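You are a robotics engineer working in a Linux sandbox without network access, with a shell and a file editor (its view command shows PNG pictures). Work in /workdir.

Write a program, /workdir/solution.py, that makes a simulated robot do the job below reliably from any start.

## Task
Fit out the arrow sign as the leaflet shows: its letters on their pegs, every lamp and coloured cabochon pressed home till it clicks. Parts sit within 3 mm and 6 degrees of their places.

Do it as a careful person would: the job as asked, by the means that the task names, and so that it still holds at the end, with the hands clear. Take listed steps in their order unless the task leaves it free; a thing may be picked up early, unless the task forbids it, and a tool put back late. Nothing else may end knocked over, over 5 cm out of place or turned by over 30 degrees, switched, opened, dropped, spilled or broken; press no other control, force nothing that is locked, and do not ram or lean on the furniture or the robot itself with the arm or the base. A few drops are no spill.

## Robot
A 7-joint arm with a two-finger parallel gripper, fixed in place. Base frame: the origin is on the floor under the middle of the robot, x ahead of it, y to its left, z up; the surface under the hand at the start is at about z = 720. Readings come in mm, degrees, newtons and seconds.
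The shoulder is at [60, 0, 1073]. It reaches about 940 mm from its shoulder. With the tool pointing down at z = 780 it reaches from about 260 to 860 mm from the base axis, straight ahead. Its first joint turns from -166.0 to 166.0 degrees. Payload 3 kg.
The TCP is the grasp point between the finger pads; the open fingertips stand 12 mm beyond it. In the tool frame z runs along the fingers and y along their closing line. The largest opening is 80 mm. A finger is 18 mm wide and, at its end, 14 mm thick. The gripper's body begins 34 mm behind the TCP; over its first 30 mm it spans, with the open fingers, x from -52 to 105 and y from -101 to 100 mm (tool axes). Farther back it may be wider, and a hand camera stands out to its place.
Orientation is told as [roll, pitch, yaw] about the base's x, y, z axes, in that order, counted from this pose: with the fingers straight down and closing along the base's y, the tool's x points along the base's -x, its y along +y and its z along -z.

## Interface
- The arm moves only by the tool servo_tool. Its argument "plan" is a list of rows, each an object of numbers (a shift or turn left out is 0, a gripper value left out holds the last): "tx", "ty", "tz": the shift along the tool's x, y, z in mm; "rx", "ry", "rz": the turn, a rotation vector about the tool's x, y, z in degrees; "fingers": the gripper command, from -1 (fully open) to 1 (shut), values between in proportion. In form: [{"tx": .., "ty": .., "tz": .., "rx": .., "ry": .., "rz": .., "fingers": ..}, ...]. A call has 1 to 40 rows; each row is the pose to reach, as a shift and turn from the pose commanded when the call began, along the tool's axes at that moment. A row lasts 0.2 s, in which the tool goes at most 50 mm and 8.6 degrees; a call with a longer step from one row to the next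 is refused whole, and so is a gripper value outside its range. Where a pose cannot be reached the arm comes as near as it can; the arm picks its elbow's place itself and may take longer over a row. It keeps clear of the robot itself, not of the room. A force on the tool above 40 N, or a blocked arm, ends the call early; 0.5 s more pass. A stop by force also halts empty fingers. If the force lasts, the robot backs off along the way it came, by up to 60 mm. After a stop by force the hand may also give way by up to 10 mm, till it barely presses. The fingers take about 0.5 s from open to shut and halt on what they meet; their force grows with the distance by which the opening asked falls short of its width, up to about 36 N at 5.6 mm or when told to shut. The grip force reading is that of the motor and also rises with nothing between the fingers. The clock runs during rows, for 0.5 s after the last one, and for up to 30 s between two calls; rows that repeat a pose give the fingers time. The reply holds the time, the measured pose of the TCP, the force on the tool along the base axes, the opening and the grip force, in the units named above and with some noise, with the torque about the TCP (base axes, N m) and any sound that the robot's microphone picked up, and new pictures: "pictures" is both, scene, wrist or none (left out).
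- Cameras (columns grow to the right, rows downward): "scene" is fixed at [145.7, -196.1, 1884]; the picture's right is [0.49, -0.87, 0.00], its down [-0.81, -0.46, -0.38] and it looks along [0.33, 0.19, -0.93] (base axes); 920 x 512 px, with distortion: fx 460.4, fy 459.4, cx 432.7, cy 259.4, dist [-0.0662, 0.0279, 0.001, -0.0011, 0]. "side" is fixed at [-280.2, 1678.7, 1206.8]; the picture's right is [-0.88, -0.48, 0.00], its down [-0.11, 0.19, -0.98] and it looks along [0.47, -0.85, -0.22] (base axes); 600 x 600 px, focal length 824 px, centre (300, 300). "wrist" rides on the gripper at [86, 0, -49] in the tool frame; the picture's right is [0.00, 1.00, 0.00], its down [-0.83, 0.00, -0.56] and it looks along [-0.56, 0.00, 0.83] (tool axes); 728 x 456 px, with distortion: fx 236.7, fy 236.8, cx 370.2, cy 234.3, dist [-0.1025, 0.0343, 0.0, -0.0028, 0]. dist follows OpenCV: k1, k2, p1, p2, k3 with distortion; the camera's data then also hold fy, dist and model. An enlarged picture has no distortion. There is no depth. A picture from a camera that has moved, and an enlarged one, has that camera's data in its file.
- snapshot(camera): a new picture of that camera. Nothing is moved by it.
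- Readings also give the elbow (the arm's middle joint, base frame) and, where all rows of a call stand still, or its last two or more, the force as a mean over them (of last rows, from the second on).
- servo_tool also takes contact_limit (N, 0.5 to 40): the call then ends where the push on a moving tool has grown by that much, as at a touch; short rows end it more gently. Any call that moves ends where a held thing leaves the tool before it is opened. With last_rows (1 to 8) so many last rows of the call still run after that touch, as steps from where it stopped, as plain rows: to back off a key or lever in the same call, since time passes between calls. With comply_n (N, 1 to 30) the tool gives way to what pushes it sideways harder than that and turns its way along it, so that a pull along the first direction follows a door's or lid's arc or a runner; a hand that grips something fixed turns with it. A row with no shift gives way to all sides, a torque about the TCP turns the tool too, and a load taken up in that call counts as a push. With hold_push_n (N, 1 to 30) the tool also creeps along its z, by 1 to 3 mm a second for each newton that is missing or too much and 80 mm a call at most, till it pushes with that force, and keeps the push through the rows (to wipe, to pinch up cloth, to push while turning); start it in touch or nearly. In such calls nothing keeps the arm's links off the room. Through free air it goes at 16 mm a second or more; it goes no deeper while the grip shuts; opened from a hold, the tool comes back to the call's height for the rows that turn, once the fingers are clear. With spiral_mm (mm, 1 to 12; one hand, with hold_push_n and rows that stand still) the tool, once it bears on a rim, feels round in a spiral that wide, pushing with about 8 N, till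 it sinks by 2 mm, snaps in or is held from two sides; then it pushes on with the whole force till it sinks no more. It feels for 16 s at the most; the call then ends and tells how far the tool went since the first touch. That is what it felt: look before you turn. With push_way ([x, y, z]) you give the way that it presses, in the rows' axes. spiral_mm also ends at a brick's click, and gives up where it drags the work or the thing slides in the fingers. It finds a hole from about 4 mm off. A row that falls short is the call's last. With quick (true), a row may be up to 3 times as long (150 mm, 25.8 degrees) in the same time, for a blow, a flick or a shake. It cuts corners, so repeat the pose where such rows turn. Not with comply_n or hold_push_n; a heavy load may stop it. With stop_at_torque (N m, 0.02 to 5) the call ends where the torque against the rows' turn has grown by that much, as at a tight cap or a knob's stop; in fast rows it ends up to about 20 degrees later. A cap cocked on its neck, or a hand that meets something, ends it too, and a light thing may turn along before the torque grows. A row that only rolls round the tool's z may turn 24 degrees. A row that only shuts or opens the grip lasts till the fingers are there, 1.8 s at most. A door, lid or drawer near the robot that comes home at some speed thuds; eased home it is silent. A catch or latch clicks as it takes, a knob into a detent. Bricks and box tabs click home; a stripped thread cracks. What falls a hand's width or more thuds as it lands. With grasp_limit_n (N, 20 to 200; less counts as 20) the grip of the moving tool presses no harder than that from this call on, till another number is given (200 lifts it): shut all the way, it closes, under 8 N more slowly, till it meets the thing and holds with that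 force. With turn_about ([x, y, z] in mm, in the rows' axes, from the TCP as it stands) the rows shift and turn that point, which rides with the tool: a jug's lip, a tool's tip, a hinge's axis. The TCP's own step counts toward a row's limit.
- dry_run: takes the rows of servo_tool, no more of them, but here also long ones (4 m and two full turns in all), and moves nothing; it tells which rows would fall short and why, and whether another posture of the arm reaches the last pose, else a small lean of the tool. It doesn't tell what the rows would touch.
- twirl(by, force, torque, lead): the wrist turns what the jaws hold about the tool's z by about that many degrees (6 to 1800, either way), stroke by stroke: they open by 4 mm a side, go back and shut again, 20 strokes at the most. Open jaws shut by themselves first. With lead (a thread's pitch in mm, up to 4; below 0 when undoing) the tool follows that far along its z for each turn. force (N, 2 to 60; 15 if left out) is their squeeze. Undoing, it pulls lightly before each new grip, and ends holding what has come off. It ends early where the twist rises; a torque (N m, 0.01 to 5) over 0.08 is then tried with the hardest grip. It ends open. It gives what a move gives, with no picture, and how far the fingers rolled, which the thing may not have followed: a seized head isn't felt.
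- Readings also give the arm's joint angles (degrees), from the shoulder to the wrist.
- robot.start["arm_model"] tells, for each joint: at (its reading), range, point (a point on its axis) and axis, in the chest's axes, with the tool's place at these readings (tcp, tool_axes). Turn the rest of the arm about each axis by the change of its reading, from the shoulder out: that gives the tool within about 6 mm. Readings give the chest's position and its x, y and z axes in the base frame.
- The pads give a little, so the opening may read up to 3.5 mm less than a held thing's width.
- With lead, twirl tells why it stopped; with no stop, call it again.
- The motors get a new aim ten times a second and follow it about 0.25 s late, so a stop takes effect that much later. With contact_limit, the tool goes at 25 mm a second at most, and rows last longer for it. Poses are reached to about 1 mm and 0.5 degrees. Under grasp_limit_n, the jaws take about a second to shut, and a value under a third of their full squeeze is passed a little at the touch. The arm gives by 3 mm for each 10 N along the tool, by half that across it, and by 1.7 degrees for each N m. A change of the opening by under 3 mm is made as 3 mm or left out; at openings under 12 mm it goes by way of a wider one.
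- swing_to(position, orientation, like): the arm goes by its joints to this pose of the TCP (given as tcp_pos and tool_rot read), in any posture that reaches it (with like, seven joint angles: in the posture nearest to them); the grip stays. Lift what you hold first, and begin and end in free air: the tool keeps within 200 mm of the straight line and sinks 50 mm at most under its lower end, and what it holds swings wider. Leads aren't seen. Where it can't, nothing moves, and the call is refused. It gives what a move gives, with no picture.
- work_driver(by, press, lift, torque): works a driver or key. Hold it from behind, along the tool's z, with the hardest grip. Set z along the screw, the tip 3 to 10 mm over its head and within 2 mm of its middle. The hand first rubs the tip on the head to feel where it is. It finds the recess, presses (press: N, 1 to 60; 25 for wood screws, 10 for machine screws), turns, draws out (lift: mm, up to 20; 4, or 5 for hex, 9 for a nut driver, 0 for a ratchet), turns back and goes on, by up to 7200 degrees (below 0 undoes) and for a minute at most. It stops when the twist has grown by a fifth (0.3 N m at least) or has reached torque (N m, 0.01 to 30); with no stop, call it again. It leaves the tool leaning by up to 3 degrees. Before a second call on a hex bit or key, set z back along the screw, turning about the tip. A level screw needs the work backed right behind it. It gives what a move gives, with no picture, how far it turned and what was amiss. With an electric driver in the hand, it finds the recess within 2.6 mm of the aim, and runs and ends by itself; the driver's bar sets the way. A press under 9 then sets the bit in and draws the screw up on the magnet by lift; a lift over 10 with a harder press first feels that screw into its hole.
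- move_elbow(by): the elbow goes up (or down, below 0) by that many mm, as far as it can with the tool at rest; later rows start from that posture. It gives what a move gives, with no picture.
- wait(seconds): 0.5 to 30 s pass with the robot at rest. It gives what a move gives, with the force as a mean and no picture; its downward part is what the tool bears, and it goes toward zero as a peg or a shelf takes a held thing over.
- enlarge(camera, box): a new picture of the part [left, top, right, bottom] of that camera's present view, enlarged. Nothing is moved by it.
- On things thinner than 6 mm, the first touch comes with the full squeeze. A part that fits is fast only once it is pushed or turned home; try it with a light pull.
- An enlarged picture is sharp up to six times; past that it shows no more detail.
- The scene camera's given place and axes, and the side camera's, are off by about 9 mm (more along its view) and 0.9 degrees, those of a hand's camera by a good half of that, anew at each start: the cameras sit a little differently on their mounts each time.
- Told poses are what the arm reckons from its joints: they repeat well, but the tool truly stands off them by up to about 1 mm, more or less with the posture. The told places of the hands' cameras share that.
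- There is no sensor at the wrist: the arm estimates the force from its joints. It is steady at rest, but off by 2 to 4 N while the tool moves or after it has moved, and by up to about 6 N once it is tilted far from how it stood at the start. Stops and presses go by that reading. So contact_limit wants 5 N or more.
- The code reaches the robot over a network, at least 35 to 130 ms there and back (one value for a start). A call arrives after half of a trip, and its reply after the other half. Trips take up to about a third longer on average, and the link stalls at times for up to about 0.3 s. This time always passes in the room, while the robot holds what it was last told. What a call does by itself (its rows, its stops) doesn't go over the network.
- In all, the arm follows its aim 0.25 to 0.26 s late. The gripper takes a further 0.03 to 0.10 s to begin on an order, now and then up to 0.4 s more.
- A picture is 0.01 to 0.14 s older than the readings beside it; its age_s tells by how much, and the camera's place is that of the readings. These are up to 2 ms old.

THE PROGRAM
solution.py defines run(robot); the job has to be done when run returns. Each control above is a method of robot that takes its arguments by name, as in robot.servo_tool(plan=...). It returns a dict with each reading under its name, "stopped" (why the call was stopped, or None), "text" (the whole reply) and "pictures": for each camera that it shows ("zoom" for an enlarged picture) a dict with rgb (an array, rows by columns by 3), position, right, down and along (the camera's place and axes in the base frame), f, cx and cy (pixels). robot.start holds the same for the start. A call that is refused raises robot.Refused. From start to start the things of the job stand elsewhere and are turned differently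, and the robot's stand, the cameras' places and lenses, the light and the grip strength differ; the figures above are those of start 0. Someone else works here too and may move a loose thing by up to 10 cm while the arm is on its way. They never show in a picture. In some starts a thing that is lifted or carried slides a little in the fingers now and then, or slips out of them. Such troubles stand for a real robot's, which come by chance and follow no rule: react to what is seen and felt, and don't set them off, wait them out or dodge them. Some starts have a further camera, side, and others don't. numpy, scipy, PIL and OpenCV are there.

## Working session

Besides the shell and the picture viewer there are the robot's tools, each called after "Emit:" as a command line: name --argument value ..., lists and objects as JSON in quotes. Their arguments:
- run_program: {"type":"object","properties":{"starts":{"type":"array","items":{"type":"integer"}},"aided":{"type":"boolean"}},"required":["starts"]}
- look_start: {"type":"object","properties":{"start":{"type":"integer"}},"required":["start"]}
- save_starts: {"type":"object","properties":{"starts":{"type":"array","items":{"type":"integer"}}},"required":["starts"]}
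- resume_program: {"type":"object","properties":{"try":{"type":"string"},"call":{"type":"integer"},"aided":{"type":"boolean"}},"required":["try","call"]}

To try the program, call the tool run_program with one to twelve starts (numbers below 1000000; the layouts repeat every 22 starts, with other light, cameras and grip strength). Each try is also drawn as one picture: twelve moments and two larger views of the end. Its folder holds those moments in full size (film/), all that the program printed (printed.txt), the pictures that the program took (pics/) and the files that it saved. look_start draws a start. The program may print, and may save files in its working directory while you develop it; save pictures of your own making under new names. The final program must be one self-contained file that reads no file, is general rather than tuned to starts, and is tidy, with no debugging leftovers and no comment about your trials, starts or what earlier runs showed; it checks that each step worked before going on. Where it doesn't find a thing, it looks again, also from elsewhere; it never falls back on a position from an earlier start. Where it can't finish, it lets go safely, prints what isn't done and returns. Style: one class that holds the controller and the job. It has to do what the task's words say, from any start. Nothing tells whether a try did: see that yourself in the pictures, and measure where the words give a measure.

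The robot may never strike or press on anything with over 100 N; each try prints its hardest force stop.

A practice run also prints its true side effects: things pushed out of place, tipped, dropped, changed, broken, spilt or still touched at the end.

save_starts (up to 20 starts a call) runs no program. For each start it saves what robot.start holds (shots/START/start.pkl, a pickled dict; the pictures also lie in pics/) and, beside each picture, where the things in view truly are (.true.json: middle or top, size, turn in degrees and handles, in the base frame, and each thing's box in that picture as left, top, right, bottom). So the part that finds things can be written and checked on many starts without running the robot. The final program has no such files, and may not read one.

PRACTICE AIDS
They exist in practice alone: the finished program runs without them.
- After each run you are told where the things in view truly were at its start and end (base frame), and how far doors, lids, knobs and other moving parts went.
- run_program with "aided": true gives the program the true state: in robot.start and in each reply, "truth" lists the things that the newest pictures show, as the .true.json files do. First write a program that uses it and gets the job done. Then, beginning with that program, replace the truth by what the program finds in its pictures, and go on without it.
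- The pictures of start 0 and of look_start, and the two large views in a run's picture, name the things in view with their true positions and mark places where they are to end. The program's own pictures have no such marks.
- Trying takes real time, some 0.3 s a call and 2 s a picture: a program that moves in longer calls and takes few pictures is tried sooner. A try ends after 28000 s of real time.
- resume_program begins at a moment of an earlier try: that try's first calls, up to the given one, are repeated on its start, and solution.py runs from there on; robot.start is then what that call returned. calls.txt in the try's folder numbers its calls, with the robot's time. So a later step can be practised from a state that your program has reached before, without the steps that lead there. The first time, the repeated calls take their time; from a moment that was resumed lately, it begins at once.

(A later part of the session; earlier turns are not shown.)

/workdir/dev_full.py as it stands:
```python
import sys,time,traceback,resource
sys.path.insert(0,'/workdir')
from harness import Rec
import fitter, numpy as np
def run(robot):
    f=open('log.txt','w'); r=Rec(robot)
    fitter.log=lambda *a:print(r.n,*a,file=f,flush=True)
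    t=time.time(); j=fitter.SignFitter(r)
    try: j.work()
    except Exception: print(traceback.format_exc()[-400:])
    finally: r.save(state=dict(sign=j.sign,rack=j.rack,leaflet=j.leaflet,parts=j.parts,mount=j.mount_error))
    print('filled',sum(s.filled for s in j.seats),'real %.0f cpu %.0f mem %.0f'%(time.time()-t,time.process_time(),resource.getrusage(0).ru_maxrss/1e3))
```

Emit:
run_program --starts '[110,111,112,113,114,115,116,117,118,119,120]'

```text
start 110: the program ran to its end; ended at 1008 s after 683 calls; force stops 0; side effects: none; picture: runs/026_start110/film.png
truly, at the start (base frame, mm): angled letter middle [803.0, 452.0, 726.0], turned -48.0 degrees; round letter middle [564.0, 561.0, 726.0], turned 72.0 degrees; crossed letter middle [678.0, 393.0, 726.0], turned 91.0 degrees; round letter middle [648.0, 260.0, 726.0], turned 74.0 degrees; plug-in lamp middle [297.0, 426.0, 730.0], turned 177.0 degrees; plug-in lamp middle [574.0, 491.0, 730.0], turned 179.0 degrees; plug-in lamp middle [512.0, 277.0, 730.0], turned 159.0 degrees; plug-in lamp middle [499.0, 466.0, 730.0], turned -169.0 degrees; plug-in lamp middle [461.0, 433.0, 730.0], turned 82.0 degrees; plug-in lamp middle [653.0, 68.0, 730.0], turned 115.0 degrees; plug-in lamp middle [271.0, 196.0, 730.0], turned -155.0 degrees; plug-in lamp middle [377.0, 529.0, 730.0], turned 129.0 degrees; cabochon middle [324.0, -113.0, 744.0], turned -157.0 degrees; cabochon middle [501.0, -264.0, 744.0], turned 160.0 degrees; cabochon middle [629.0, -212.0, 744.0], turned 76.0 degrees; cabochon middle [366.0, -280.0, 744.0], turned -107.0 degrees
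truly, at the end (base frame, mm): angled letter middle [454.0, 214.0, 756.0], turned -90.0 degrees; round letter middle [455.0, 149.0, 756.0], turned -90.0 degrees; crossed letter middle [456.0, 83.0, 756.0], turned -90.0 degrees; round letter middle [456.0, 17.0, 756.0], turned 90.0 degrees; plug-in lamp middle [385.0, 205.0, 772.0], turned 105.0 degrees; plug-in lamp middle [525.0, 27.0, 772.0], turned 13.0 degrees; plug-in lamp middle [455.0, -132.0, 772.0], turned -40.0 degrees; plug-in lamp middle [525.0, 116.0, 772.0], turned -13.0 degrees; plug-in lamp middle [455.0, -58.0, 772.0], turned -34.0 degrees; plug-in lamp middle [385.0, 27.0, 772.0], turned -81.0 degrees; plug-in lamp middle [385.0, 116.0, 772.0], turned -27.0 degrees; plug-in lamp middle [525.0, 205.0, 772.0], turned -10.0 degrees; cabochon middle [455.0, -132.0, 774.0], turned 63.0 degrees; cabochon middle [455.0, -58.0, 774.0], turned 122.0 degrees; cabochon middle [525.0, 27.0, 774.0], turned 15.0 degrees; cabochon middle [385.0, 205.0, 774.0], turned -47.0 degrees
Setback: the letter O was not caught.
The sign is fitted out.

start 111: the program ran to its end; ended at 1674 s after 914 calls; force stops 0; side effects: sign lamp4 on the floor; picture: runs/026_start111/film.png
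truly, at the start (base frame, mm): angled letter middle [434.0, 361.0, 726.0], turned -113.0 degrees; round letter middle [576.0, 472.0, 726.0], turned -166.0 degrees; crossed letter middle [477.0, 466.0, 726.0], turned 70.0 degrees; round letter middle [663.0, 113.0, 726.0], turned 99.0 degrees; plug-in lamp middle [315.0, 381.0, 730.0], turned -124.0 degrees; plug-in lamp middle [715.0, 378.0, 730.0], turned 40.0 degrees; plug-in lamp middle [293.0, 56.0, 730.0], turned -180.0 degrees; plug-in lamp middle [605.0, 25.0, 730.0], turned 142.0 degrees; plug-in lamp middle [354.0, 167.0, 730.0], turned 104.0 degrees; plug-in lamp middle [582.0, -45.0, 730.0], turned -159.0 degrees; plug-in lamp middle [282.0, 190.0, 730.0], turned -128.0 degrees; plug-in lamp middle [701.0, -97.0, 730.0], turned 3.0 degrees; cabochon middle [675.0, -513.0, 744.0], turned 87.0 degrees; cabochon middle [637.0, -214.0, 744.0], turned -135.0 degrees; cabochon middle [494.0, -325.0, 744.0], turned 144.0 degrees; cabochon middle [567.0, -471.0, 744.0], turned -105.0 degrees
truly, at the end (base frame, mm): angled letter middle [455.0, 115.0, 756.0], turned -90.0 degrees; round letter middle [456.0, -83.0, 756.0], turned 90.0 degrees; crossed letter middle [455.0, -17.0, 756.0], turned -90.0 degrees; round letter middle [455.0, 49.0, 756.0], turned 90.0 degrees; plug-in lamp middle [525.0, 16.0, 772.0], turned -27.0 degrees; plug-in lamp middle [525.0, 105.0, 772.0], turned -5.0 degrees; plug-in lamp middle [385.0, 105.0, 772.0], turned 89.0 degrees; plug-in lamp middle [525.0, -73.0, 772.0], turned -23.0 degrees; plug-in lamp middle [219.0, 166.0, 10.0], turned 99.0 degrees; plug-in lamp middle [385.0, 16.0, 772.0], turned 7.0 degrees; plug-in lamp middle [455.0, -158.0, 772.0], turned -58.0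 degrees; plug-in lamp middle [385.0, -73.0, 772.0], turned -71.0 degrees; cabochon middle [675.0, -513.0, 744.0], turned 87.0 degrees; cabochon middle [637.0, -214.0, 744.0], turned -135.0 degrees; cabochon middle [494.0, -325.0, 744.0], turned 144.0 degrees; cabochon middle [567.0, -471.0, 744.0], turned -105.0 degrees
Setback: the fingers met something.
Another viewpoint is needed: it found no way there; nothing moved.
Another viewpoint is needed: it found no way there; nothing moved.
Another viewpoint is needed: it found no way there; nothing moved.
Setback: no lamp is within reach.
Setback: no lamp is within reach.
Setback: no lamp is within reach.
Setback: no lamp is within reach.
Setback: no lamp is within reach.
Setback: no lamp is within reach.
Setback: no lamp is within reach.
Stopping because a lamp could not be fitted. Not fitted: lamp, red cabochon, yellow cabochon, green cabochon, yellow cabochon, green cabochon, yellow cabochon, red cabochon, red cabochon.

start 112: the program ran to its end; ended at 1033 s after 674 calls; force stops 0; side effects: none; picture: runs/026_start112/film.png
truly, at the start (base frame, mm): angled letter middle [704.0, 511.0, 726.0], turned -168.0 degrees; round letter middle [466.0, 547.0, 726.0], turned 138.0 degrees; crossed letter middle [651.0, 419.0, 726.0], turned 4.0 degrees; round letter middle [435.0, 452.0, 726.0], turned -93.0 degrees; plug-in lamp middle [307.0, 246.0, 730.0], turned 71.0 degrees; plug-in lamp middle [525.0, 455.0, 730.0], turned 160.0 degrees; plug-in lamp middle [306.0, 32.0, 730.0], turned -104.0 degrees; plug-in lamp middle [669.0, 309.0, 730.0], turned 125.0 degrees; plug-in lamp middle [311.0, 432.0, 730.0], turned -111.0 degrees; plug-in lamp middle [622.0, 98.0, 730.0], turned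 -110.0 degrees; plug-in lamp middle [580.0, 575.0, 730.0], turned 139.0 degrees; plug-in lamp middle [368.0, 416.0, 730.0], turned -124.0 degrees; cabochon middle [541.0, -455.0, 744.0], turned 141.0 degrees; cabochon middle [620.0, -110.0, 744.0], turned 170.0 degrees; cabochon middle [593.0, -275.0, 744.0], turned 163.0 degrees; cabochon middle [545.0, -186.0, 744.0], turned 11.0 degrees
truly, at the end (base frame, mm): angled letter middle [456.0, 214.0, 756.0], turned -90.0 degrees; round letter middle [454.0, 148.0, 756.0], turned 90.0 degrees; crossed letter middle [454.0, 83.0, 756.0], turned -90.0 degrees; round letter middle [455.0, 17.0, 756.0], turned -90.0 degrees; plug-in lamp middle [385.0, 205.0, 772.0], turned 83.0 degrees; plug-in lamp middle [525.0, 27.0, 772.0], turned -18.0 degrees; plug-in lamp middle [455.0, -132.0, 772.0], turned -69.0 degrees; plug-in lamp middle [455.0, -58.0, 772.0], turned -44.0 degrees; plug-in lamp middle [525.0, 116.0, 772.0], turned -41.0 degrees; plug-in lamp middle [385.0, 27.0, 772.0], turned -68.0 degrees; plug-in lamp middle [525.0, 205.0, 772.0], turned 10.0 degrees; plug-in lamp middle [385.0, 116.0, 772.0], turned -24.0 degrees; cabochon middle [525.0, 205.0, 774.0], turned 120.0 degrees; cabochon middle [525.0, 116.0, 774.0], turned -165.0 degrees; cabochon middle [525.0, 27.0, 774.0], turned 71.0 degrees; cabochon middle [385.0, 205.0, 774.0], turned 59.0 degrees
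Setback: the letter T was not caught.
The sign is fitted out.

start 113: the program ran to its end; ended at 1030 s after 703 calls; force stops 0; side effects: none; picture: runs/026_start113/film.png
truly, at the start (base frame, mm): angled letter middle [754.0, 212.0, 726.0], turned 71.0 degrees; round letter middle [409.0, 276.0, 726.0], turned -4.0 degrees; crossed letter middle [753.0, 82.0, 726.0], turned 93.0 degrees; round letter middle [502.0, 267.0, 726.0], turned 164.0 degrees; plug-in lamp middle [647.0, 103.0, 730.0], turned 137.0 degrees; plug-in lamp middle [610.0, 20.0, 730.0], turned 95.0 degrees; plug-in lamp middle [660.0, 190.0, 730.0], turned 154.0 degrees; plug-in lamp middle [319.0, 351.0, 730.0], turned 133.0 degrees; plug-in lamp middle [271.0, 253.0, 730.0], turned 171.0 degrees; plug-in lamp middle [257.0, 48.0, 730.0], turned 148.0 degrees; plug-in lamp middle [280.0, -161.0, 730.0], turned 161.0 degrees; plug-in lamp middle [614.0, 240.0, 730.0], turned 86.0 degrees; cabochon middle [543.0, -406.0, 744.0], turned -81.0 degrees; cabochon middle [528.0, -625.0, 744.0], turned 125.0 degrees; cabochon middle [303.0, -274.0, 744.0], turned -115.0 degrees; cabochon middle [392.0, -415.0, 744.0], turned -161.0 degrees
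truly, at the end (base frame, mm): angled letter middle [456.0, 15.0, 756.0], turned -90.0 degrees; round letter middle [455.0, -183.0, 756.0], turned -90.0 degrees; crossed letter middle [456.0, -117.0, 756.0], turned -90.0 degrees; round letter middle [456.0, -52.0, 756.0], turned 90.0 degrees; plug-in lamp middle [525.0, -84.0, 772.0], turned -44.0 degrees; plug-in lamp middle [386.0, -84.0, 772.0], turned -60.0 degrees; plug-in lamp middle [525.0, 5.0, 772.0], turned -21.0 degrees; plug-in lamp middle [385.0, 5.0, 772.0], turned 84.0 degrees; plug-in lamp middle [525.0, -173.0, 772.0], turned -53.0 degrees; plug-in lamp middle [455.0, -332.0, 772.0], turned -83.0 degrees; plug-in lamp middle [385.0, -173.0, 772.0], turned -82.0 degrees; plug-in lamp middle [455.0, -258.0, 772.0], turned -34.0 degrees; cabochon middle [385.0, -173.0, 774.0], turned -81.0 degrees; cabochon middle [385.0, -84.0, 774.0], turned -36.0 degrees; cabochon middle [385.0, 5.0, 774.0], turned 18.0 degrees; cabochon middle [525.0, -173.0, 774.0], turned -40.0 degrees
Setback: the letter L was not caught.
The sign is fitted out.

start 114: the program ran to its end; ended at 1085 s after 725 calls; force stops 0; side effects: none; picture: runs/026_start114/film.png
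truly, at the start (base frame, mm): angled letter middle [852.0, 343.0, 726.0], turned -133.0 degrees; round letter middle [513.0, 537.0, 726.0], turned 3.0 degrees; crossed letter middle [502.0, 445.0, 726.0], turned -107.0 degrees; round letter middle [699.0, 539.0, 726.0], turned 30.0 degrees; plug-in lamp middle [685.0, 273.0, 730.0], turned 71.0 degrees; plug-in lamp middle [466.0, 282.0, 730.0], turned 79.0 degrees; plug-in lamp middle [433.0, 540.0, 730.0], turned 112.0 degrees; plug-in lamp middle [429.0, 213.0, 730.0], turned 167.0 degrees; plug-in lamp middle [578.0, 541.0, 730.0], turned 85.0 degrees; plug-in lamp middle [794.0, 187.0, 730.0], turned 94.0 degrees; plug-in lamp middle [675.0, 442.0, 730.0], turned -119.0 degrees; plug-in lamp middle [756.0, 417.0, 730.0], turned -32.0 degrees; cabochon middle [440.0, -192.0, 744.0], turned -113.0 degrees; cabochon middle [753.0, -191.0, 744.0], turned -74.0 degrees; cabochon middle [674.0, -471.0, 744.0], turned 155.0 degrees; cabochon middle [861.0, -284.0, 744.0], turned -19.0 degrees
truly, at the end (base frame, mm): angled letter middle [605.0, 215.0, 756.0], turned -90.0 degrees; round letter middle [605.0, 149.0, 756.0], turned -91.0 degrees; crossed letter middle [605.0, 83.0, 756.0], turned -90.0 degrees; round letter middle [606.0, 17.0, 756.0], turned -90.0 degrees; plug-in lamp middle [605.0, -131.0, 772.0], turned 0.0 degrees; plug-in lamp middle [675.0, 27.0, 772.0], turned -38.0 degrees; plug-in lamp middle [675.0, 205.0, 772.0], turned -41.0 degrees; plug-in lamp middle [535.0, 27.0, 772.0], turned -72.0 degrees; plug-in lamp middle [535.0, 205.0, 772.0], turned 74.0 degrees; plug-in lamp middle [535.0, 116.0, 772.0], turned -126.0 degrees; plug-in lamp middle [675.0, 116.0, 772.0], turned -54.0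 degrees; plug-in lamp middle [605.0, -58.0, 772.0], turned -42.0 degrees; cabochon middle [605.0, -132.0, 774.0], turned -128.0 degrees; cabochon middle [675.0, 116.0, 774.0], turned -161.0 degrees; cabochon middle [675.0, 27.0, 774.0], turned 169.0 degrees; cabochon middle [535.0, 205.0, 774.0], turned -141.0 degrees
Setback: the yellow cabochon left the fingers.
The sign is fitted out.

start 115: the program ran to its end; ended at 1143 s after 741 calls; force stops 0; side effects: none; picture: runs/026_start115/film.png
truly, at the start (base frame, mm): angled letter middle [67.0, 700.0, 726.0], turned -53.0 degrees; round letter middle [44.0, 531.0, 726.0], turned -26.0 degrees; crossed letter middle [456.0, 580.0, 726.0], turned -120.0 degrees; round letter middle [253.0, 301.0, 726.0], turned 176.0 degrees; plug-in lamp middle [149.0, 761.0, 730.0], turned -172.0 degrees; plug-in lamp middle [314.0, 704.0, 730.0], turned -154.0 degrees; plug-in lamp middle [213.0, 727.0, 730.0], turned 145.0 degrees; plug-in lamp middle [-22.0, 611.0, 730.0], turned 157.0 degrees; plug-in lamp middle [145.0, 386.0, 730.0], turned -164.0 degrees; plug-in lamp middle [382.0, 668.0, 730.0], turned 135.0 degrees; plug-in lamp middle [193.0, 435.0, 730.0], turned -175.0 degrees; plug-in lamp middle [134.0, 599.0, 730.0], turned -91.0 degrees; cabochon middle [707.0, 231.0, 744.0], turned 22.0 degrees; cabochon middle [629.0, 421.0, 744.0], turned 85.0 degrees; cabochon middle [413.0, 159.0, 744.0], turned -76.0 degrees; cabochon middle [735.0, 319.0, 744.0], turned 134.0 degrees
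truly, at the end (base frame, mm): angled letter middle [311.0, 473.0, 756.0], turned -45.0 degrees; round letter middle [358.0, 428.0, 756.0], turned 136.0 degrees; crossed letter middle [404.0, 381.0, 756.0], turned -45.0 degrees; round letter middle [451.0, 333.0, 756.0], turned 135.0 degrees; plug-in lamp middle [557.0, 228.0, 772.0], turned -39.0 degrees; plug-in lamp middle [395.0, 291.0, 772.0], turned -25.0 degrees; plug-in lamp middle [504.0, 281.0, 772.0], turned 6.0 degrees; plug-in lamp middle [368.0, 516.0, 772.0], turned 25.0 degrees; plug-in lamp middle [269.0, 417.0, 772.0], turned 116.0 degrees; plug-in lamp middle [332.0, 354.0, 772.0], turned -55.0 degrees; plug-in lamp middle [431.0, 453.0, 772.0], turned 58.0 degrees; plug-in lamp middle [494.0, 390.0, 772.0], turned 36.0 degrees; cabochon middle [557.0, 228.0, 774.0], turned -172.0 degrees; cabochon middle [431.0, 453.0, 774.0], turned 127.0 degrees; cabochon middle [269.0, 417.0, 774.0], turned -63.0 degrees; cabochon middle [494.0, 390.0, 774.0], turned -164.0 degrees
Setback: the lamp does not go in.
The sign is fitted out.

start 116: the program ran to its end; ended at 1068 s after 690 calls; force stops 0; side effects: none; picture: runs/026_start116/film.png
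truly, at the start (base frame, mm): angled letter middle [810.0, 210.0, 726.0], turned 120.0 degrees; round letter middle [325.0, 297.0, 726.0], turned -179.0 degrees; crossed letter middle [548.0, 281.0, 726.0], turned -89.0 degrees; round letter middle [416.0, 300.0, 726.0], turned 95.0 degrees; plug-in lamp middle [636.0, 100.0, 730.0], turned 119.0 degrees; plug-in lamp middle [306.0, -62.0, 730.0], turned 151.0 degrees; plug-in lamp middle [286.0, 196.0, 730.0], turned 158.0 degrees; plug-in lamp middle [661.0, -70.0, 730.0], turned 115.0 degrees; plug-in lamp middle [407.0, 248.0, 730.0], turned 124.0 degrees; plug-in lamp middle [374.0, 72.0, 730.0], turned 92.0 degrees; plug-in lamp middle [312.0, 52.0, 730.0], turned -143.0 degrees; plug-in lamp middle [661.0, 197.0, 730.0], turned 44.0 degrees; cabochon middle [330.0, -363.0, 744.0], turned 99.0 degrees; cabochon middle [507.0, -418.0, 744.0], turned -51.0 degrees; cabochon middle [277.0, -157.0, 744.0], turned -39.0 degrees; cabochon middle [640.0, -195.0, 744.0], turned 31.0 degrees
truly, at the end (base frame, mm): angled letter middle [455.0, 14.0, 756.0], turned -90.0 degrees; round letter middle [454.0, -51.0, 756.0], turned 90.0 degrees; crossed letter middle [454.0, -117.0, 756.0], turned -90.0 degrees; round letter middle [456.0, -183.0, 756.0], turned -90.0 degrees; plug-in lamp middle [385.0, -84.0, 772.0], turned -10.0 degrees; plug-in lamp middle [385.0, -173.0, 772.0], turned -52.0 degrees; plug-in lamp middle [525.0, 5.0, 772.0], turned -30.0 degrees; plug-in lamp middle [525.0, -173.0, 772.0], turned -31.0 degrees; plug-in lamp middle [385.0, 5.0, 772.0], turned 88.0 degrees; plug-in lamp middle [455.0, -258.0, 772.0], turned -48.0 degrees; plug-in lamp middle [525.0, -84.0, 772.0], turned -21.0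 degrees; cabochon middle [455.0, -332.0, 774.0], turned 14.0 degrees; cabochon middle [455.0, -258.0, 774.0], turned 136.0 degrees; cabochon middle [385.0, 5.0, 774.0], turned 142.0 degrees; cabochon middle [525.0, -173.0, 774.0], turned 44.0 degrees; cabochon middle [385.0, -84.0, 774.0], turned 5.0 degrees
The sign is fitted out.

start 117: the program ran to its end; ended at 978 s after 698 calls; force stops 0; side effects: none; picture: runs/026_start117/film.png
truly, at the start (base frame, mm): angled letter middle [255.0, 808.0, 726.0], turned 81.0 degrees; round letter middle [57.0, 539.0, 726.0], turned -54.0 degrees; crossed letter middle [415.0, 760.0, 726.0], turned 117.0 degrees; round letter middle [27.0, 632.0, 726.0], turned -146.0 degrees; plug-in lamp middle [115.0, 584.0, 730.0], turned -27.0 degrees; plug-in lamp middle [381.0, 679.0, 730.0], turned 81.0 degrees; plug-in lamp middle [-24.0, 578.0, 730.0], turned -156.0 degrees; plug-in lamp middle [306.0, 757.0, 730.0], turned 136.0 degrees; plug-in lamp middle [330.0, 255.0, 730.0], turned -175.0 degrees; plug-in lamp middle [212.0, 711.0, 730.0], turned -147.0 degrees; plug-in lamp middle [192.0, 373.0, 730.0], turned -161.0 degrees; plug-in lamp middle [127.0, 711.0, 730.0], turned 142.0 degrees; cabochon middle [679.0, 166.0, 744.0], turned -148.0 degrees; cabochon middle [721.0, 106.0, 744.0], turned -20.0 degrees; cabochon middle [796.0, 70.0, 744.0], turned 128.0 degrees; cabochon middle [559.0, 122.0, 744.0], turned -139.0 degrees
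truly, at the end (base frame, mm): angled letter middle [311.0, 474.0, 756.0], turned -45.0 degrees; round letter middle [451.0, 334.0, 756.0], turned -45.0 degrees; crossed letter middle [405.0, 381.0, 756.0], turned -45.0 degrees; round letter middle [358.0, 428.0, 756.0], turned 134.0 degrees; plug-in lamp middle [431.0, 453.0, 772.0], turned 11.0 degrees; plug-in lamp middle [504.0, 281.0, 772.0], turned 6.0 degrees; plug-in lamp middle [368.0, 516.0, 772.0], turned 24.0 degrees; plug-in lamp middle [494.0, 390.0, 772.0], turned 22.0 degrees; plug-in lamp middle [557.0, 228.0, 772.0], turned 8.0 degrees; plug-in lamp middle [332.0, 354.0, 772.0], turned -53.0 degrees; plug-in lamp middle [395.0, 291.0, 772.0], turned -55.0 degrees; plug-in lamp middle [269.0, 417.0, 772.0], turned 134.0 degrees; cabochon middle [368.0, 516.0, 774.0], turned -56.0 degrees; cabochon middle [504.0, 281.0, 774.0], turned -19.0 degrees; cabochon middle [494.0, 390.0, 774.0], turned -166.0 degrees; cabochon middle [269.0, 417.0, 774.0], turned -154.0 degrees
The sign is fitted out.

start 118: the program ran to its end; ended at 1007 s after 694 calls; force stops 0; side effects: none; picture: runs/026_start118/film.png
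truly, at the start (base frame, mm): angled letter middle [514.0, 630.0, 726.0], turned 10.0 degrees; round letter middle [420.0, 493.0, 726.0], turned 95.0 degrees; crossed letter middle [601.0, 513.0, 726.0], turned -85.0 degrees; round letter middle [378.0, 614.0, 726.0], turned 11.0 degrees; plug-in lamp middle [270.0, 492.0, 730.0], turned -100.0 degrees; plug-in lamp middle [240.0, 222.0, 730.0], turned 168.0 degrees; plug-in lamp middle [299.0, 621.0, 730.0], turned -170.0 degrees; plug-in lamp middle [534.0, 147.0, 730.0], turned -139.0 degrees; plug-in lamp middle [658.0, 439.0, 730.0], turned 91.0 degrees; plug-in lamp middle [212.0, 307.0, 730.0], turned 93.0 degrees; plug-in lamp middle [588.0, 205.0, 730.0], turned 171.0 degrees; plug-in lamp middle [643.0, 304.0, 730.0], turned 9.0 degrees; cabochon middle [711.0, -289.0, 744.0], turned -161.0 degrees; cabochon middle [422.0, -387.0, 744.0], turned 89.0 degrees; cabochon middle [525.0, -113.0, 744.0], turned -15.0 degrees; cabochon middle [286.0, -137.0, 744.0], turned 39.0 degrees
truly, at the end (base frame, mm): angled letter middle [405.0, 265.0, 756.0], turned -90.0 degrees; round letter middle [406.0, 67.0, 756.0], turned 90.0 degrees; crossed letter middle [405.0, 133.0, 756.0], turned -90.0 degrees; round letter middle [405.0, 199.0, 756.0], turned -90.0 degrees; plug-in lamp middle [475.0, 166.0, 772.0], turned -23.0 degrees; plug-in lamp middle [335.0, 77.0, 772.0], turned -21.0 degrees; plug-in lamp middle [475.0, 77.0, 772.0], turned -35.0 degrees; plug-in lamp middle [335.0, 255.0, 772.0], turned 67.0 degrees; plug-in lamp middle [335.0, 166.0, 772.0], turned -77.0 degrees; plug-in lamp middle [405.0, -8.0, 772.0], turned -35.0 degrees; plug-in lamp middle [405.0, -82.0, 772.0], turned -36.0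 degrees; plug-in lamp middle [475.0, 255.0, 772.0], turned 22.0 degrees; cabochon middle [475.0, 255.0, 774.0], turned -89.0 degrees; cabochon middle [405.0, -8.0, 774.0], turned 152.0 degrees; cabochon middle [475.0, 77.0, 774.0], turned 72.0 degrees; cabochon middle [335.0, 255.0, 774.0], turned -139.0 degrees
Setback: the lamp was not caught.
The sign is fitted out.

start 119: the program ran to its end; ended at 1095 s after 711 calls; force stops 0; side effects: none; picture: runs/026_start119/film.png
truly, at the start (base frame, mm): angled letter middle [746.0, 238.0, 726.0], turned 67.0 degrees; round letter middle [259.0, 235.0, 726.0], turned -115.0 degrees; crossed letter middle [705.0, 29.0, 726.0], turned -142.0 degrees; round letter middle [508.0, 242.0, 726.0], turned 68.0 degrees; plug-in lamp middle [412.0, 184.0, 730.0], turned 85.0 degrees; plug-in lamp middle [429.0, 20.0, 730.0], turned 101.0 degrees; plug-in lamp middle [533.0, -171.0, 730.0], turned -116.0 degrees; plug-in lamp middle [332.0, 175.0, 730.0], turned -157.0 degrees; plug-in lamp middle [589.0, 122.0, 730.0], turned -176.0 degrees; plug-in lamp middle [544.0, -4.0, 730.0], turned -152.0 degrees; plug-in lamp middle [587.0, -167.0, 730.0], turned -9.0 degrees; plug-in lamp middle [225.0, -85.0, 730.0], turned -110.0 degrees; cabochon middle [624.0, -416.0, 744.0], turned 70.0 degrees; cabochon middle [486.0, -483.0, 744.0], turned -63.0 degrees; cabochon middle [498.0, -630.0, 744.0], turned -160.0 degrees; cabochon middle [335.0, -488.0, 744.0], turned 126.0 degrees
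truly, at the end (base frame, mm): angled letter middle [405.0, -35.0, 756.0], turned -90.0 degrees; round letter middle [405.0, -233.0, 756.0], turned 90.0 degrees; crossed letter middle [405.0, -168.0, 756.0], turned -90.0 degrees; round letter middle [406.0, -102.0, 756.0], turned 90.0 degrees; plug-in lamp middle [475.0, -223.0, 772.0], turned -5.0 degrees; plug-in lamp middle [335.0, -134.0, 772.0], turned -86.0 degrees; plug-in lamp middle [475.0, -134.0, 772.0], turned -52.0 degrees; plug-in lamp middle [475.0, -45.0, 772.0], turned -9.0 degrees; plug-in lamp middle [335.0, -223.0, 772.0], turned -86.0 degrees; plug-in lamp middle [405.0, -308.0, 772.0], turned -35.0 degrees; plug-in lamp middle [335.0, -45.0, 772.0], turned 69.0 degrees; cabochon middle [405.0, -382.0, 774.0], turned -25.0 degrees; cabochon middle [475.0, -134.0, 774.0], turned -28.0 degrees; cabochon middle [475.0, -223.0, 774.0], turned -39.0 degrees; cabochon middle [335.0, -45.0, 774.0], turned 52.0 degrees; cabochon middle [335.0, -134.0, 774.0], turned 42.0 degrees
Setback: the fingers met something.
The sign is fitted out.

start 120: the program ran to its end; ended at 1107 s after 779 calls; force stops 1, the hardest at 40 N; side effects: none; picture: runs/026_start120/film.png
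truly, at the start (base frame, mm): angled letter middle [21.0, 724.0, 726.0], turned 88.0 degrees; round letter middle [190.0, 441.0, 726.0], turned -15.0 degrees; crossed letter middle [72.0, 625.0, 726.0], turned -49.0 degrees; round letter middle [212.0, 800.0, 726.0], turned -96.0 degrees; plug-in lamp middle [318.0, 634.0, 730.0], turned -177.0 degrees; plug-in lamp middle [288.0, 329.0, 730.0], turned -135.0 degrees; plug-in lamp middle [212.0, 545.0, 730.0], turned -16.0 degrees; plug-in lamp middle [445.0, 634.0, 730.0], turned 163.0 degrees; plug-in lamp middle [272.0, 585.0, 730.0], turned -177.0 degrees; plug-in lamp middle [161.0, 755.0, 730.0], turned 34.0 degrees; plug-in lamp middle [407.0, 765.0, 730.0], turned 159.0 degrees; plug-in lamp middle [124.0, 497.0, 730.0], turned -129.0 degrees; cabochon middle [672.0, 382.0, 744.0], turned 155.0 degrees; cabochon middle [758.0, 278.0, 744.0], turned 157.0 degrees; cabochon middle [690.0, 166.0, 744.0], turned 136.0 degrees; cabochon middle [883.0, 228.0, 744.0], turned -58.0 degrees
truly, at the end (base frame, mm): angled letter middle [311.0, 544.0, 756.0], turned -45.0 degrees; round letter middle [358.0, 498.0, 756.0], turned -45.0 degrees; crossed letter middle [405.0, 451.0, 756.0], turned -45.0 degrees; round letter middle [451.0, 405.0, 756.0], turned -45.0 degrees; plug-in lamp middle [269.0, 488.0, 772.0], turned 110.0 degrees; plug-in lamp middle [395.0, 362.0, 772.0], turned 167.0 degrees; plug-in lamp middle [494.0, 461.0, 772.0], turned -9.0 degrees; plug-in lamp middle [431.0, 524.0, 772.0], turned 7.0 degrees; plug-in lamp middle [504.0, 351.0, 772.0], turned -27.0 degrees; plug-in lamp middle [368.0, 587.0, 772.0], turned 14.0 degrees; cabochon middle [395.0, 362.0, 774.0], turned 112.0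 degrees; cabochon middle [431.0, 524.0, 774.0], turned -161.0 degrees; cabochon middle [494.0, 461.0, 774.0], turned -166.0 degrees; cabochon middle [269.0, 488.0, 774.0], turned -179.0 degrees; cabochon middle [332.0, 425.0, 774.0], turned -91.0 degrees; cabochon middle [368.0, 587.0, 774.0], turned -110.0 degrees
Setback: no lamp is within reach.
The sign is fitted out.
```

```bash
cd /workdir && cat t_calls.py; ls runs/026_start111; head -5 runs/026_start111/calls.txt; grep -n "stop\|touch" runs/026_start111/calls.txt | head -40
```

```text
import sys,pickle,numpy as np
from harness import load; d=load(sys.argv[1])
for a in sys.argv[2:]:
  lo,hi=(a.split('-')+[a])[:2]
  for i in range(int(lo),int(hi)+1):
    k,kw,r=d['log'][i-1]
    if isinstance(r,str): print(i,k,{a:np.round(b,0).tolist() for a,b in kw.items()} if k=='swing_to' else '',r); continue
    if k=='enlarge': print(i,k,kw['box']); continue
    x=''
    if k=='servo_tool': x=f"{len(kw['plan'])}r {[round(v,1) for v in kw['plan'][-1].values()]}"
    print(i,k[:5],x,r['tcp_pos'],r['tool_rot'],'F',r['force'],'T',r['ft_torque'],'w',r['width'],'q',np.round(r['joint angles']).astype(int).tolist(),(r['stopped'] or '')[:50],r.get('heard',''))
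calls.txt
film
film.png
pics
printed.txt
solution.py
1 1.1 s servo_tool
2 1.2 s enlarge
3 3.3 s swing_to
4 3.4 s enlarge
5 6.2 s swing_to
```

View /workdir/runs/026_start111/film.png

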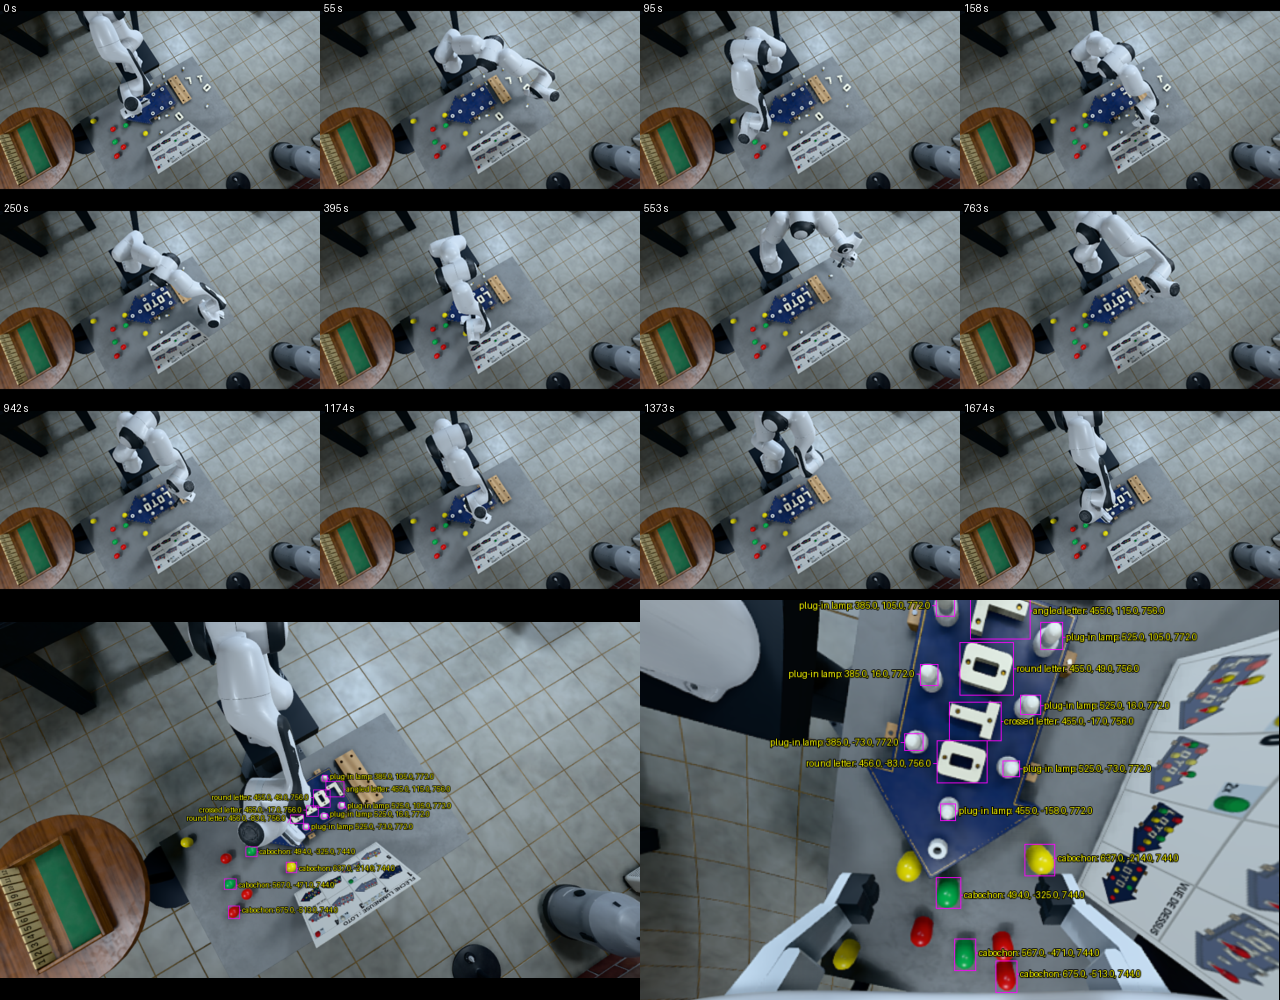

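```bash
cd /workdir && cp dev_full.py solution.py && cat runs/026_start111/printed.txt | head -5; ls runs/026_start111/pics | wc -l
```

```text
Setback: the fingers met something.
Another viewpoint is needed: it found no way there; nothing moved.
Another viewpoint is needed: it found no way there; nothing moved.
Another viewpoint is needed: it found no way there; nothing moved.
Setback: no lamp is within reach.
530
```

Emit:
run_program --starts '[111,120]'

```text
start 111: the program ran to its end; ended at 1305 s after 824 calls; force stops 0; side effects: none; picture: runs/027_start111/film.png
truly, at the start (base frame, mm): angled letter middle [434.0, 361.0, 726.0], turned -113.0 degrees; round letter middle [576.0, 472.0, 726.0], turned -166.0 degrees; crossed letter middle [477.0, 466.0, 726.0], turned 70.0 degrees; round letter middle [663.0, 113.0, 726.0], turned 99.0 degrees; plug-in lamp middle [315.0, 381.0, 730.0], turned -124.0 degrees; plug-in lamp middle [715.0, 378.0, 730.0], turned 40.0 degrees; plug-in lamp middle [293.0, 56.0, 730.0], turned -180.0 degrees; plug-in lamp middle [605.0, 25.0, 730.0], turned 142.0 degrees; plug-in lamp middle [354.0, 167.0, 730.0], turned 104.0 degrees; plug-in lamp middle [582.0, -45.0, 730.0], turned -159.0 degrees; plug-in lamp middle [282.0, 190.0, 730.0], turned -128.0 degrees; plug-in lamp middle [701.0, -97.0, 730.0], turned 3.0 degrees; cabochon middle [675.0, -513.0, 744.0], turned 87.0 degrees; cabochon middle [637.0, -214.0, 744.0], turned -135.0 degrees; cabochon middle [494.0, -325.0, 744.0], turned 144.0 degrees; cabochon middle [567.0, -471.0, 744.0], turned -105.0 degrees
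truly, at the end (base frame, mm): angled letter middle [455.0, 116.0, 756.0], turned -90.0 degrees; round letter middle [455.0, -83.0, 756.0], turned 90.0 degrees; crossed letter middle [455.0, -17.0, 756.0], turned -90.0 degrees; round letter middle [456.0, 49.0, 756.0], turned 90.0 degrees; plug-in lamp middle [525.0, 16.0, 772.0], turned -28.0 degrees; plug-in lamp middle [525.0, -73.0, 772.0], turned -2.0 degrees; plug-in lamp middle [385.0, -73.0, 772.0], turned -64.0 degrees; plug-in lamp middle [455.0, -158.0, 772.0], turned -35.0 degrees; plug-in lamp middle [525.0, 105.0, 772.0], turned -7.0 degrees; plug-in lamp middle [385.0, 16.0, 772.0], turned -20.0 degrees; plug-in lamp middle [385.0, 105.0, 772.0], turned 86.0 degrees; plug-in lamp middle [455.0, -232.0, 772.0], turned -21.0 degrees; cabochon middle [455.0, -232.0, 774.0], turned -106.0 degrees; cabochon middle [525.0, 16.0, 774.0], turned 106.0 degrees; cabochon middle [385.0, 105.0, 774.0], turned -143.0 degrees; cabochon middle [525.0, -73.0, 774.0], turned 17.0 degrees
Setback: the letter L was not caught.
Setback: the lamp was not caught.
Setback: the fingers met something.
Setback: the fingers met something.
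The sign is fitted out.
filled 20 real 1634 cpu 144 mem 383

start 120: the program ran to its end; ended at 1157 s after 799 calls; force stops 1, the hardest at 40 N; side effects: none; picture: runs/027_start120/film.png
truly, at the start (base frame, mm): angled letter middle [21.0, 724.0, 726.0], turned 88.0 degrees; round letter middle [190.0, 441.0, 726.0], turned -15.0 degrees; crossed letter middle [72.0, 625.0, 726.0], turned -49.0 degrees; round letter middle [212.0, 800.0, 726.0], turned -96.0 degrees; plug-in lamp middle [318.0, 634.0, 730.0], turned -177.0 degrees; plug-in lamp middle [288.0, 329.0, 730.0], turned -135.0 degrees; plug-in lamp middle [212.0, 545.0, 730.0], turned -16.0 degrees; plug-in lamp middle [445.0, 634.0, 730.0], turned 163.0 degrees; plug-in lamp middle [272.0, 585.0, 730.0], turned -177.0 degrees; plug-in lamp middle [161.0, 755.0, 730.0], turned 34.0 degrees; plug-in lamp middle [407.0, 765.0, 730.0], turned 159.0 degrees; plug-in lamp middle [124.0, 497.0, 730.0], turned -129.0 degrees; cabochon middle [672.0, 382.0, 744.0], turned 155.0 degrees; cabochon middle [758.0, 278.0, 744.0], turned 157.0 degrees; cabochon middle [690.0, 166.0, 744.0], turned 136.0 degrees; cabochon middle [883.0, 228.0, 744.0], turned -58.0 degrees
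truly, at the end (base frame, mm): angled letter middle [311.0, 545.0, 756.0], turned -45.0 degrees; round letter middle [452.0, 405.0, 756.0], turned -46.0 degrees; crossed letter middle [404.0, 451.0, 756.0], turned -45.0 degrees; round letter middle [358.0, 498.0, 756.0], turned -45.0 degrees; plug-in lamp middle [269.0, 488.0, 772.0], turned 110.0 degrees; plug-in lamp middle [395.0, 362.0, 772.0], turned -43.0 degrees; plug-in lamp middle [494.0, 461.0, 772.0], turned -13.0 degrees; plug-in lamp middle [431.0, 524.0, 772.0], turned 7.0 degrees; plug-in lamp middle [504.0, 351.0, 772.0], turned -30.0 degrees; plug-in lamp middle [368.0, 587.0, 772.0], turned 10.0 degrees; cabochon middle [395.0, 362.0, 774.0], turned 111.0 degrees; cabochon middle [431.0, 524.0, 774.0], turned -142.0 degrees; cabochon middle [494.0, 461.0, 774.0], turned -166.0 degrees; cabochon middle [269.0, 488.0, 774.0], turned -179.0 degrees; cabochon middle [332.0, 425.0, 774.0], turned -81.0 degrees; cabochon middle [368.0, 587.0, 774.0], turned 145.0 degrees
Setback: the letter L was not caught.
Setback: the letter O left the fingers.
The sign is fitted out.
filled 20 real 1542 cpu 150 mem 383
```

```bash
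cd /workdir && cp final.py solution.py; grep -v "sign \|in hand\|sits" runs/027_start111/log.txt | sed -n 1,75p | cut -c1-170
```

```text
4 leaflet 0.8785828400270828 [157. 286. -30.]
12 residual 0.19
12 calibrated [ 4.3 -1.  -1.7 -0.3 -0.4 -0. ] [455.3 105.7 750.1] -90.3 5
12 leaflet 0.8774720435726135 [157. 286. -30.]
12 rack 1.0 [-140.4    4.1  -12. ]
42 forgotten T [429. 483. 720.]
60 L [-10.   0.] from [-290.    2.] direct cost 0.2 doubt 0.0 [5, 5]
63   not seen 0.51 1.0
63   seen [0. 0. 0.] [ 0. -0. -0.] room 6.3
67   gripped [ 0.2 -0.4  0. ] 15.5 0.0 [ 2.4  1.1 -1.2]
68 SETBACK the letter L was not caught
76   inspected L 0.45 1.0 [-290.1    1.4  -30.2] [-0.04  0.01  1.  ]
82 forgotten L [458. 396. 720.]
82 O [56. -0.] from [ -8. 208.] direct cost 0.3 doubt 0.0 [10, 10]
84   seen [-0.2 -0.2 -0. ] [ 0.   0.  -0.1] room 6.3
91   gripped [ 0.   0.1 -0.3] 49.5 49.1 [2.3 1.4 0.1]
100   lowered [ 0.7 -0.  -0.1] False 49.1
104 T [122.   0.] from [-360.   20.] direct cost 0.6 doubt 0.0 [15, 15]
106   seen [-0. -1. -0.] [ 0.  -0.  -0.1] room 6.3
110   gripped [ 0.3  0.4 -0.2] 15.5 15.1 [ 1.2 -0.4  0.1]
119   lowered [ 0.  -0.1 -0. ] False 15.1
123 O [188.   0.] from [-366.  119.] direct cost 0.3 doubt 0.0 [10, 10]
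125   seen [-0.2 -0.6 -0. ] [-0.   0.   0.1] room 6.3
132   gripped [0.3 0.5 0.2] 49.5 49.1 [ 2.7 -0.6  0.9]
141   lowered [-0.4  0.5  0.3] False 49.1
145 L [-10.   0.] from [-255.  -22.] direct cost 0.2 doubt 0.0 [-5, -5]
147   seen [-0.1  0.   0. ] [ 0.  -0.   0.2] room 6.3
154   gripped [ 0.5 -0.1 -0. ] 15.5 15.1 [ 1.6 -0.2 -1.1]
163   lowered [-0.5 -0.3 -0.1] False 15.1
167 lamp [ 0. 70.] from [-280.  254.] direct cost 1.0 doubt 0.0 [40, -48]
169   seen [0.1 0.4 0.1] [ 0. -0. -0.] room 6.3
173   gripped [ 0.4  0.5 -0.6] 20.5 0.0 [ 2.  -1.3  2.3]
174 SETBACK the lamp was not caught
182   inspected lamp 0.0 1.0 [-279.9  254.3  -19.8] [0.89 0.46 0.04]
188 forgotten lamp [711. 384. 730.]
188 lamp [89. 70.] from [-270. -136.] direct cost 1.1 doubt 0.0 [40, -48]
190   seen [-0.2  0.2 -0.2] [ 0.5 -0.  -0.5] room 6.3
195   gripped [ 0.4 -0.1 -0.4] 20.5 19.7 [ 2.5  0.6 -1.5]
204   lowered [-0.6 -0.3  1.5] False 19.7
208   pushed True [-7. -5. 23.] 780.9
212 lamp [178.  70.] from [-348.  187.] DETOUR cost 3.9 doubt 0.0 [0, 0]
215   seen [-0.8 -0.5 -0. ] [ 0.   0.  -0.5] room 6.3
222   gripped [0.3 0.5 0.9] 20.5 19.6 [ 1.7 -0.1  0.5]
227   set down 0.3 19.6
232 lamp [178.  70.] from [-294.  -55.] direct cost 0.9 doubt 0.0 [40, -48]
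234   seen [-0.7 -0.2 -0.6] [ 0. -0. -0.] room 6.3
241   gripped [-0.3  0.1 -0.1] 20.5 19.8 [2.6 1.3 0.5]
250   lowered [ 1.1 -0.4  1.4] False 19.8
253   pushed True [-4.  0. 26.] 781.3
257 lamp [263.   0.] from [ 73. 153.] DETOUR cost 5.6 doubt 0.0 [5, 5]
259   seen [-0.  -0.2 -0. ] [-0.   0.   0.1] room 6.3
266   gripped [-0.1  0.5  0. ] 20.5 19.6 [ 2.4 -0.6  2.9]
271   set down 0.5 19.6
276 lamp [263.   0.] from [-295.  -55.] direct cost 0.9 doubt 0.0 [40, -48]
278   seen [-0.7  0.3 -0.6] [ 0.1  0.  -0.1] room 6.3
285   gripped [-0.1  0.2 -0.4] 20.5 19.7 [1.1 2.3 0.7]
294   lowered [ 0.6 -1.   2.1] False 19.7
297   pushed True [-1.  1. 22.] 781.6
301 lamp [  0. -70.] from [ -86. -181.] DETOUR cost 6.0 doubt 0.0 [-15, -15]
304   seen [-0.  -0.3  0. ] [ 0.2 -0.   0.8] room 6.3
311   gripped [-1.1 -0.3 -0.1] 20.5 19.7 [ 2.8 -0.2  0.4]
314   refused [ 59.  13.   4. 152. 130. -21. -43.] [ 44.  31.  -4. 120.  -4.  14.  15.]
315   refused [ 59.  13.   4. 152. 130. -21. -43.] [ 51.  22.  -0. 136.  63.  -3. -14.]
320   set down -0.4 19.7
325 lamp [  0. -70.] from [-296.   69.] direct cost 1.1 doubt 0.0 [-30, 58]
327   seen [-0.  -0.3  0. ] [ 0.3 -0.   0.5] room 6.3
333   gripped [ 0.4 -0.2 -0.5] 20.5 19.8 [ 1.2  1.6 -1.1]
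342   lowered [-0.5 -0.2  1.7] False 19.8
345   pushed True [-5. -2. 25.] 781.2
349 lamp [ 89. -70.] from [146. 120.] DETOUR cost 8.8 doubt 2.0 [0, 0]
352   seen [-0. -1.  0.] [-0.  0.  1.] room 4.5
359   gripped [-0.1  0.3  0.3] 23.4 20.7 [1.2 0.8 0.2]
364   set down -0.4 20.6
369 lamp [ 89. -70.] from [-295.  -56.] direct cost 3.4 doubt 0.0 [50, -38]
371   seen [ 0.7 -1.2  0.8] [ 0.  0. -0.] room 6.3
```

```bash
cd /workdir && python - <<'E'
import re
L=[l.split() for l in open('runs/026_start111/calls.txt')]
s=''.join({'servo_tool':'s','enlarge':'e','swing_to':'w'}.get(l[3],'?') for l in L)
for i in range(100,560,50): print(i+1,L[i][1],s[i:i+50])
E
```

```text
101 174.5 sssssewessssssssswsesssssssewessssssssswsessssssse
151 249.7 wessssssswwsesssssssssssswessssssssswwsessssssssss
201 324.4 sswessssssssswssssswewessssssssswsesssssssssssssww
251 411.9 esssssssswwssssswewessssssssswsesssssssssssswwesss
301 488.4 sssssswwwwwsessssssssswwessssssssswwssssswewesssss
351 564.0 sssswsessssssssssswessssssssswwssssswewessssssssww
401 646.1 wwsessssssssssswwwwesssswewwwwewwwwwewewewewewwwwe
451 724.7 wwwwwewwewewewewewewewewewewewewewwewewewewewewewe
501 834.2 wewwewewwwwwwwwwwwwwwswwewewewewewewewewewewewewew
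551 934.8 ewewwewewewweweweweweweweweweswewewewewewewewewewe
```

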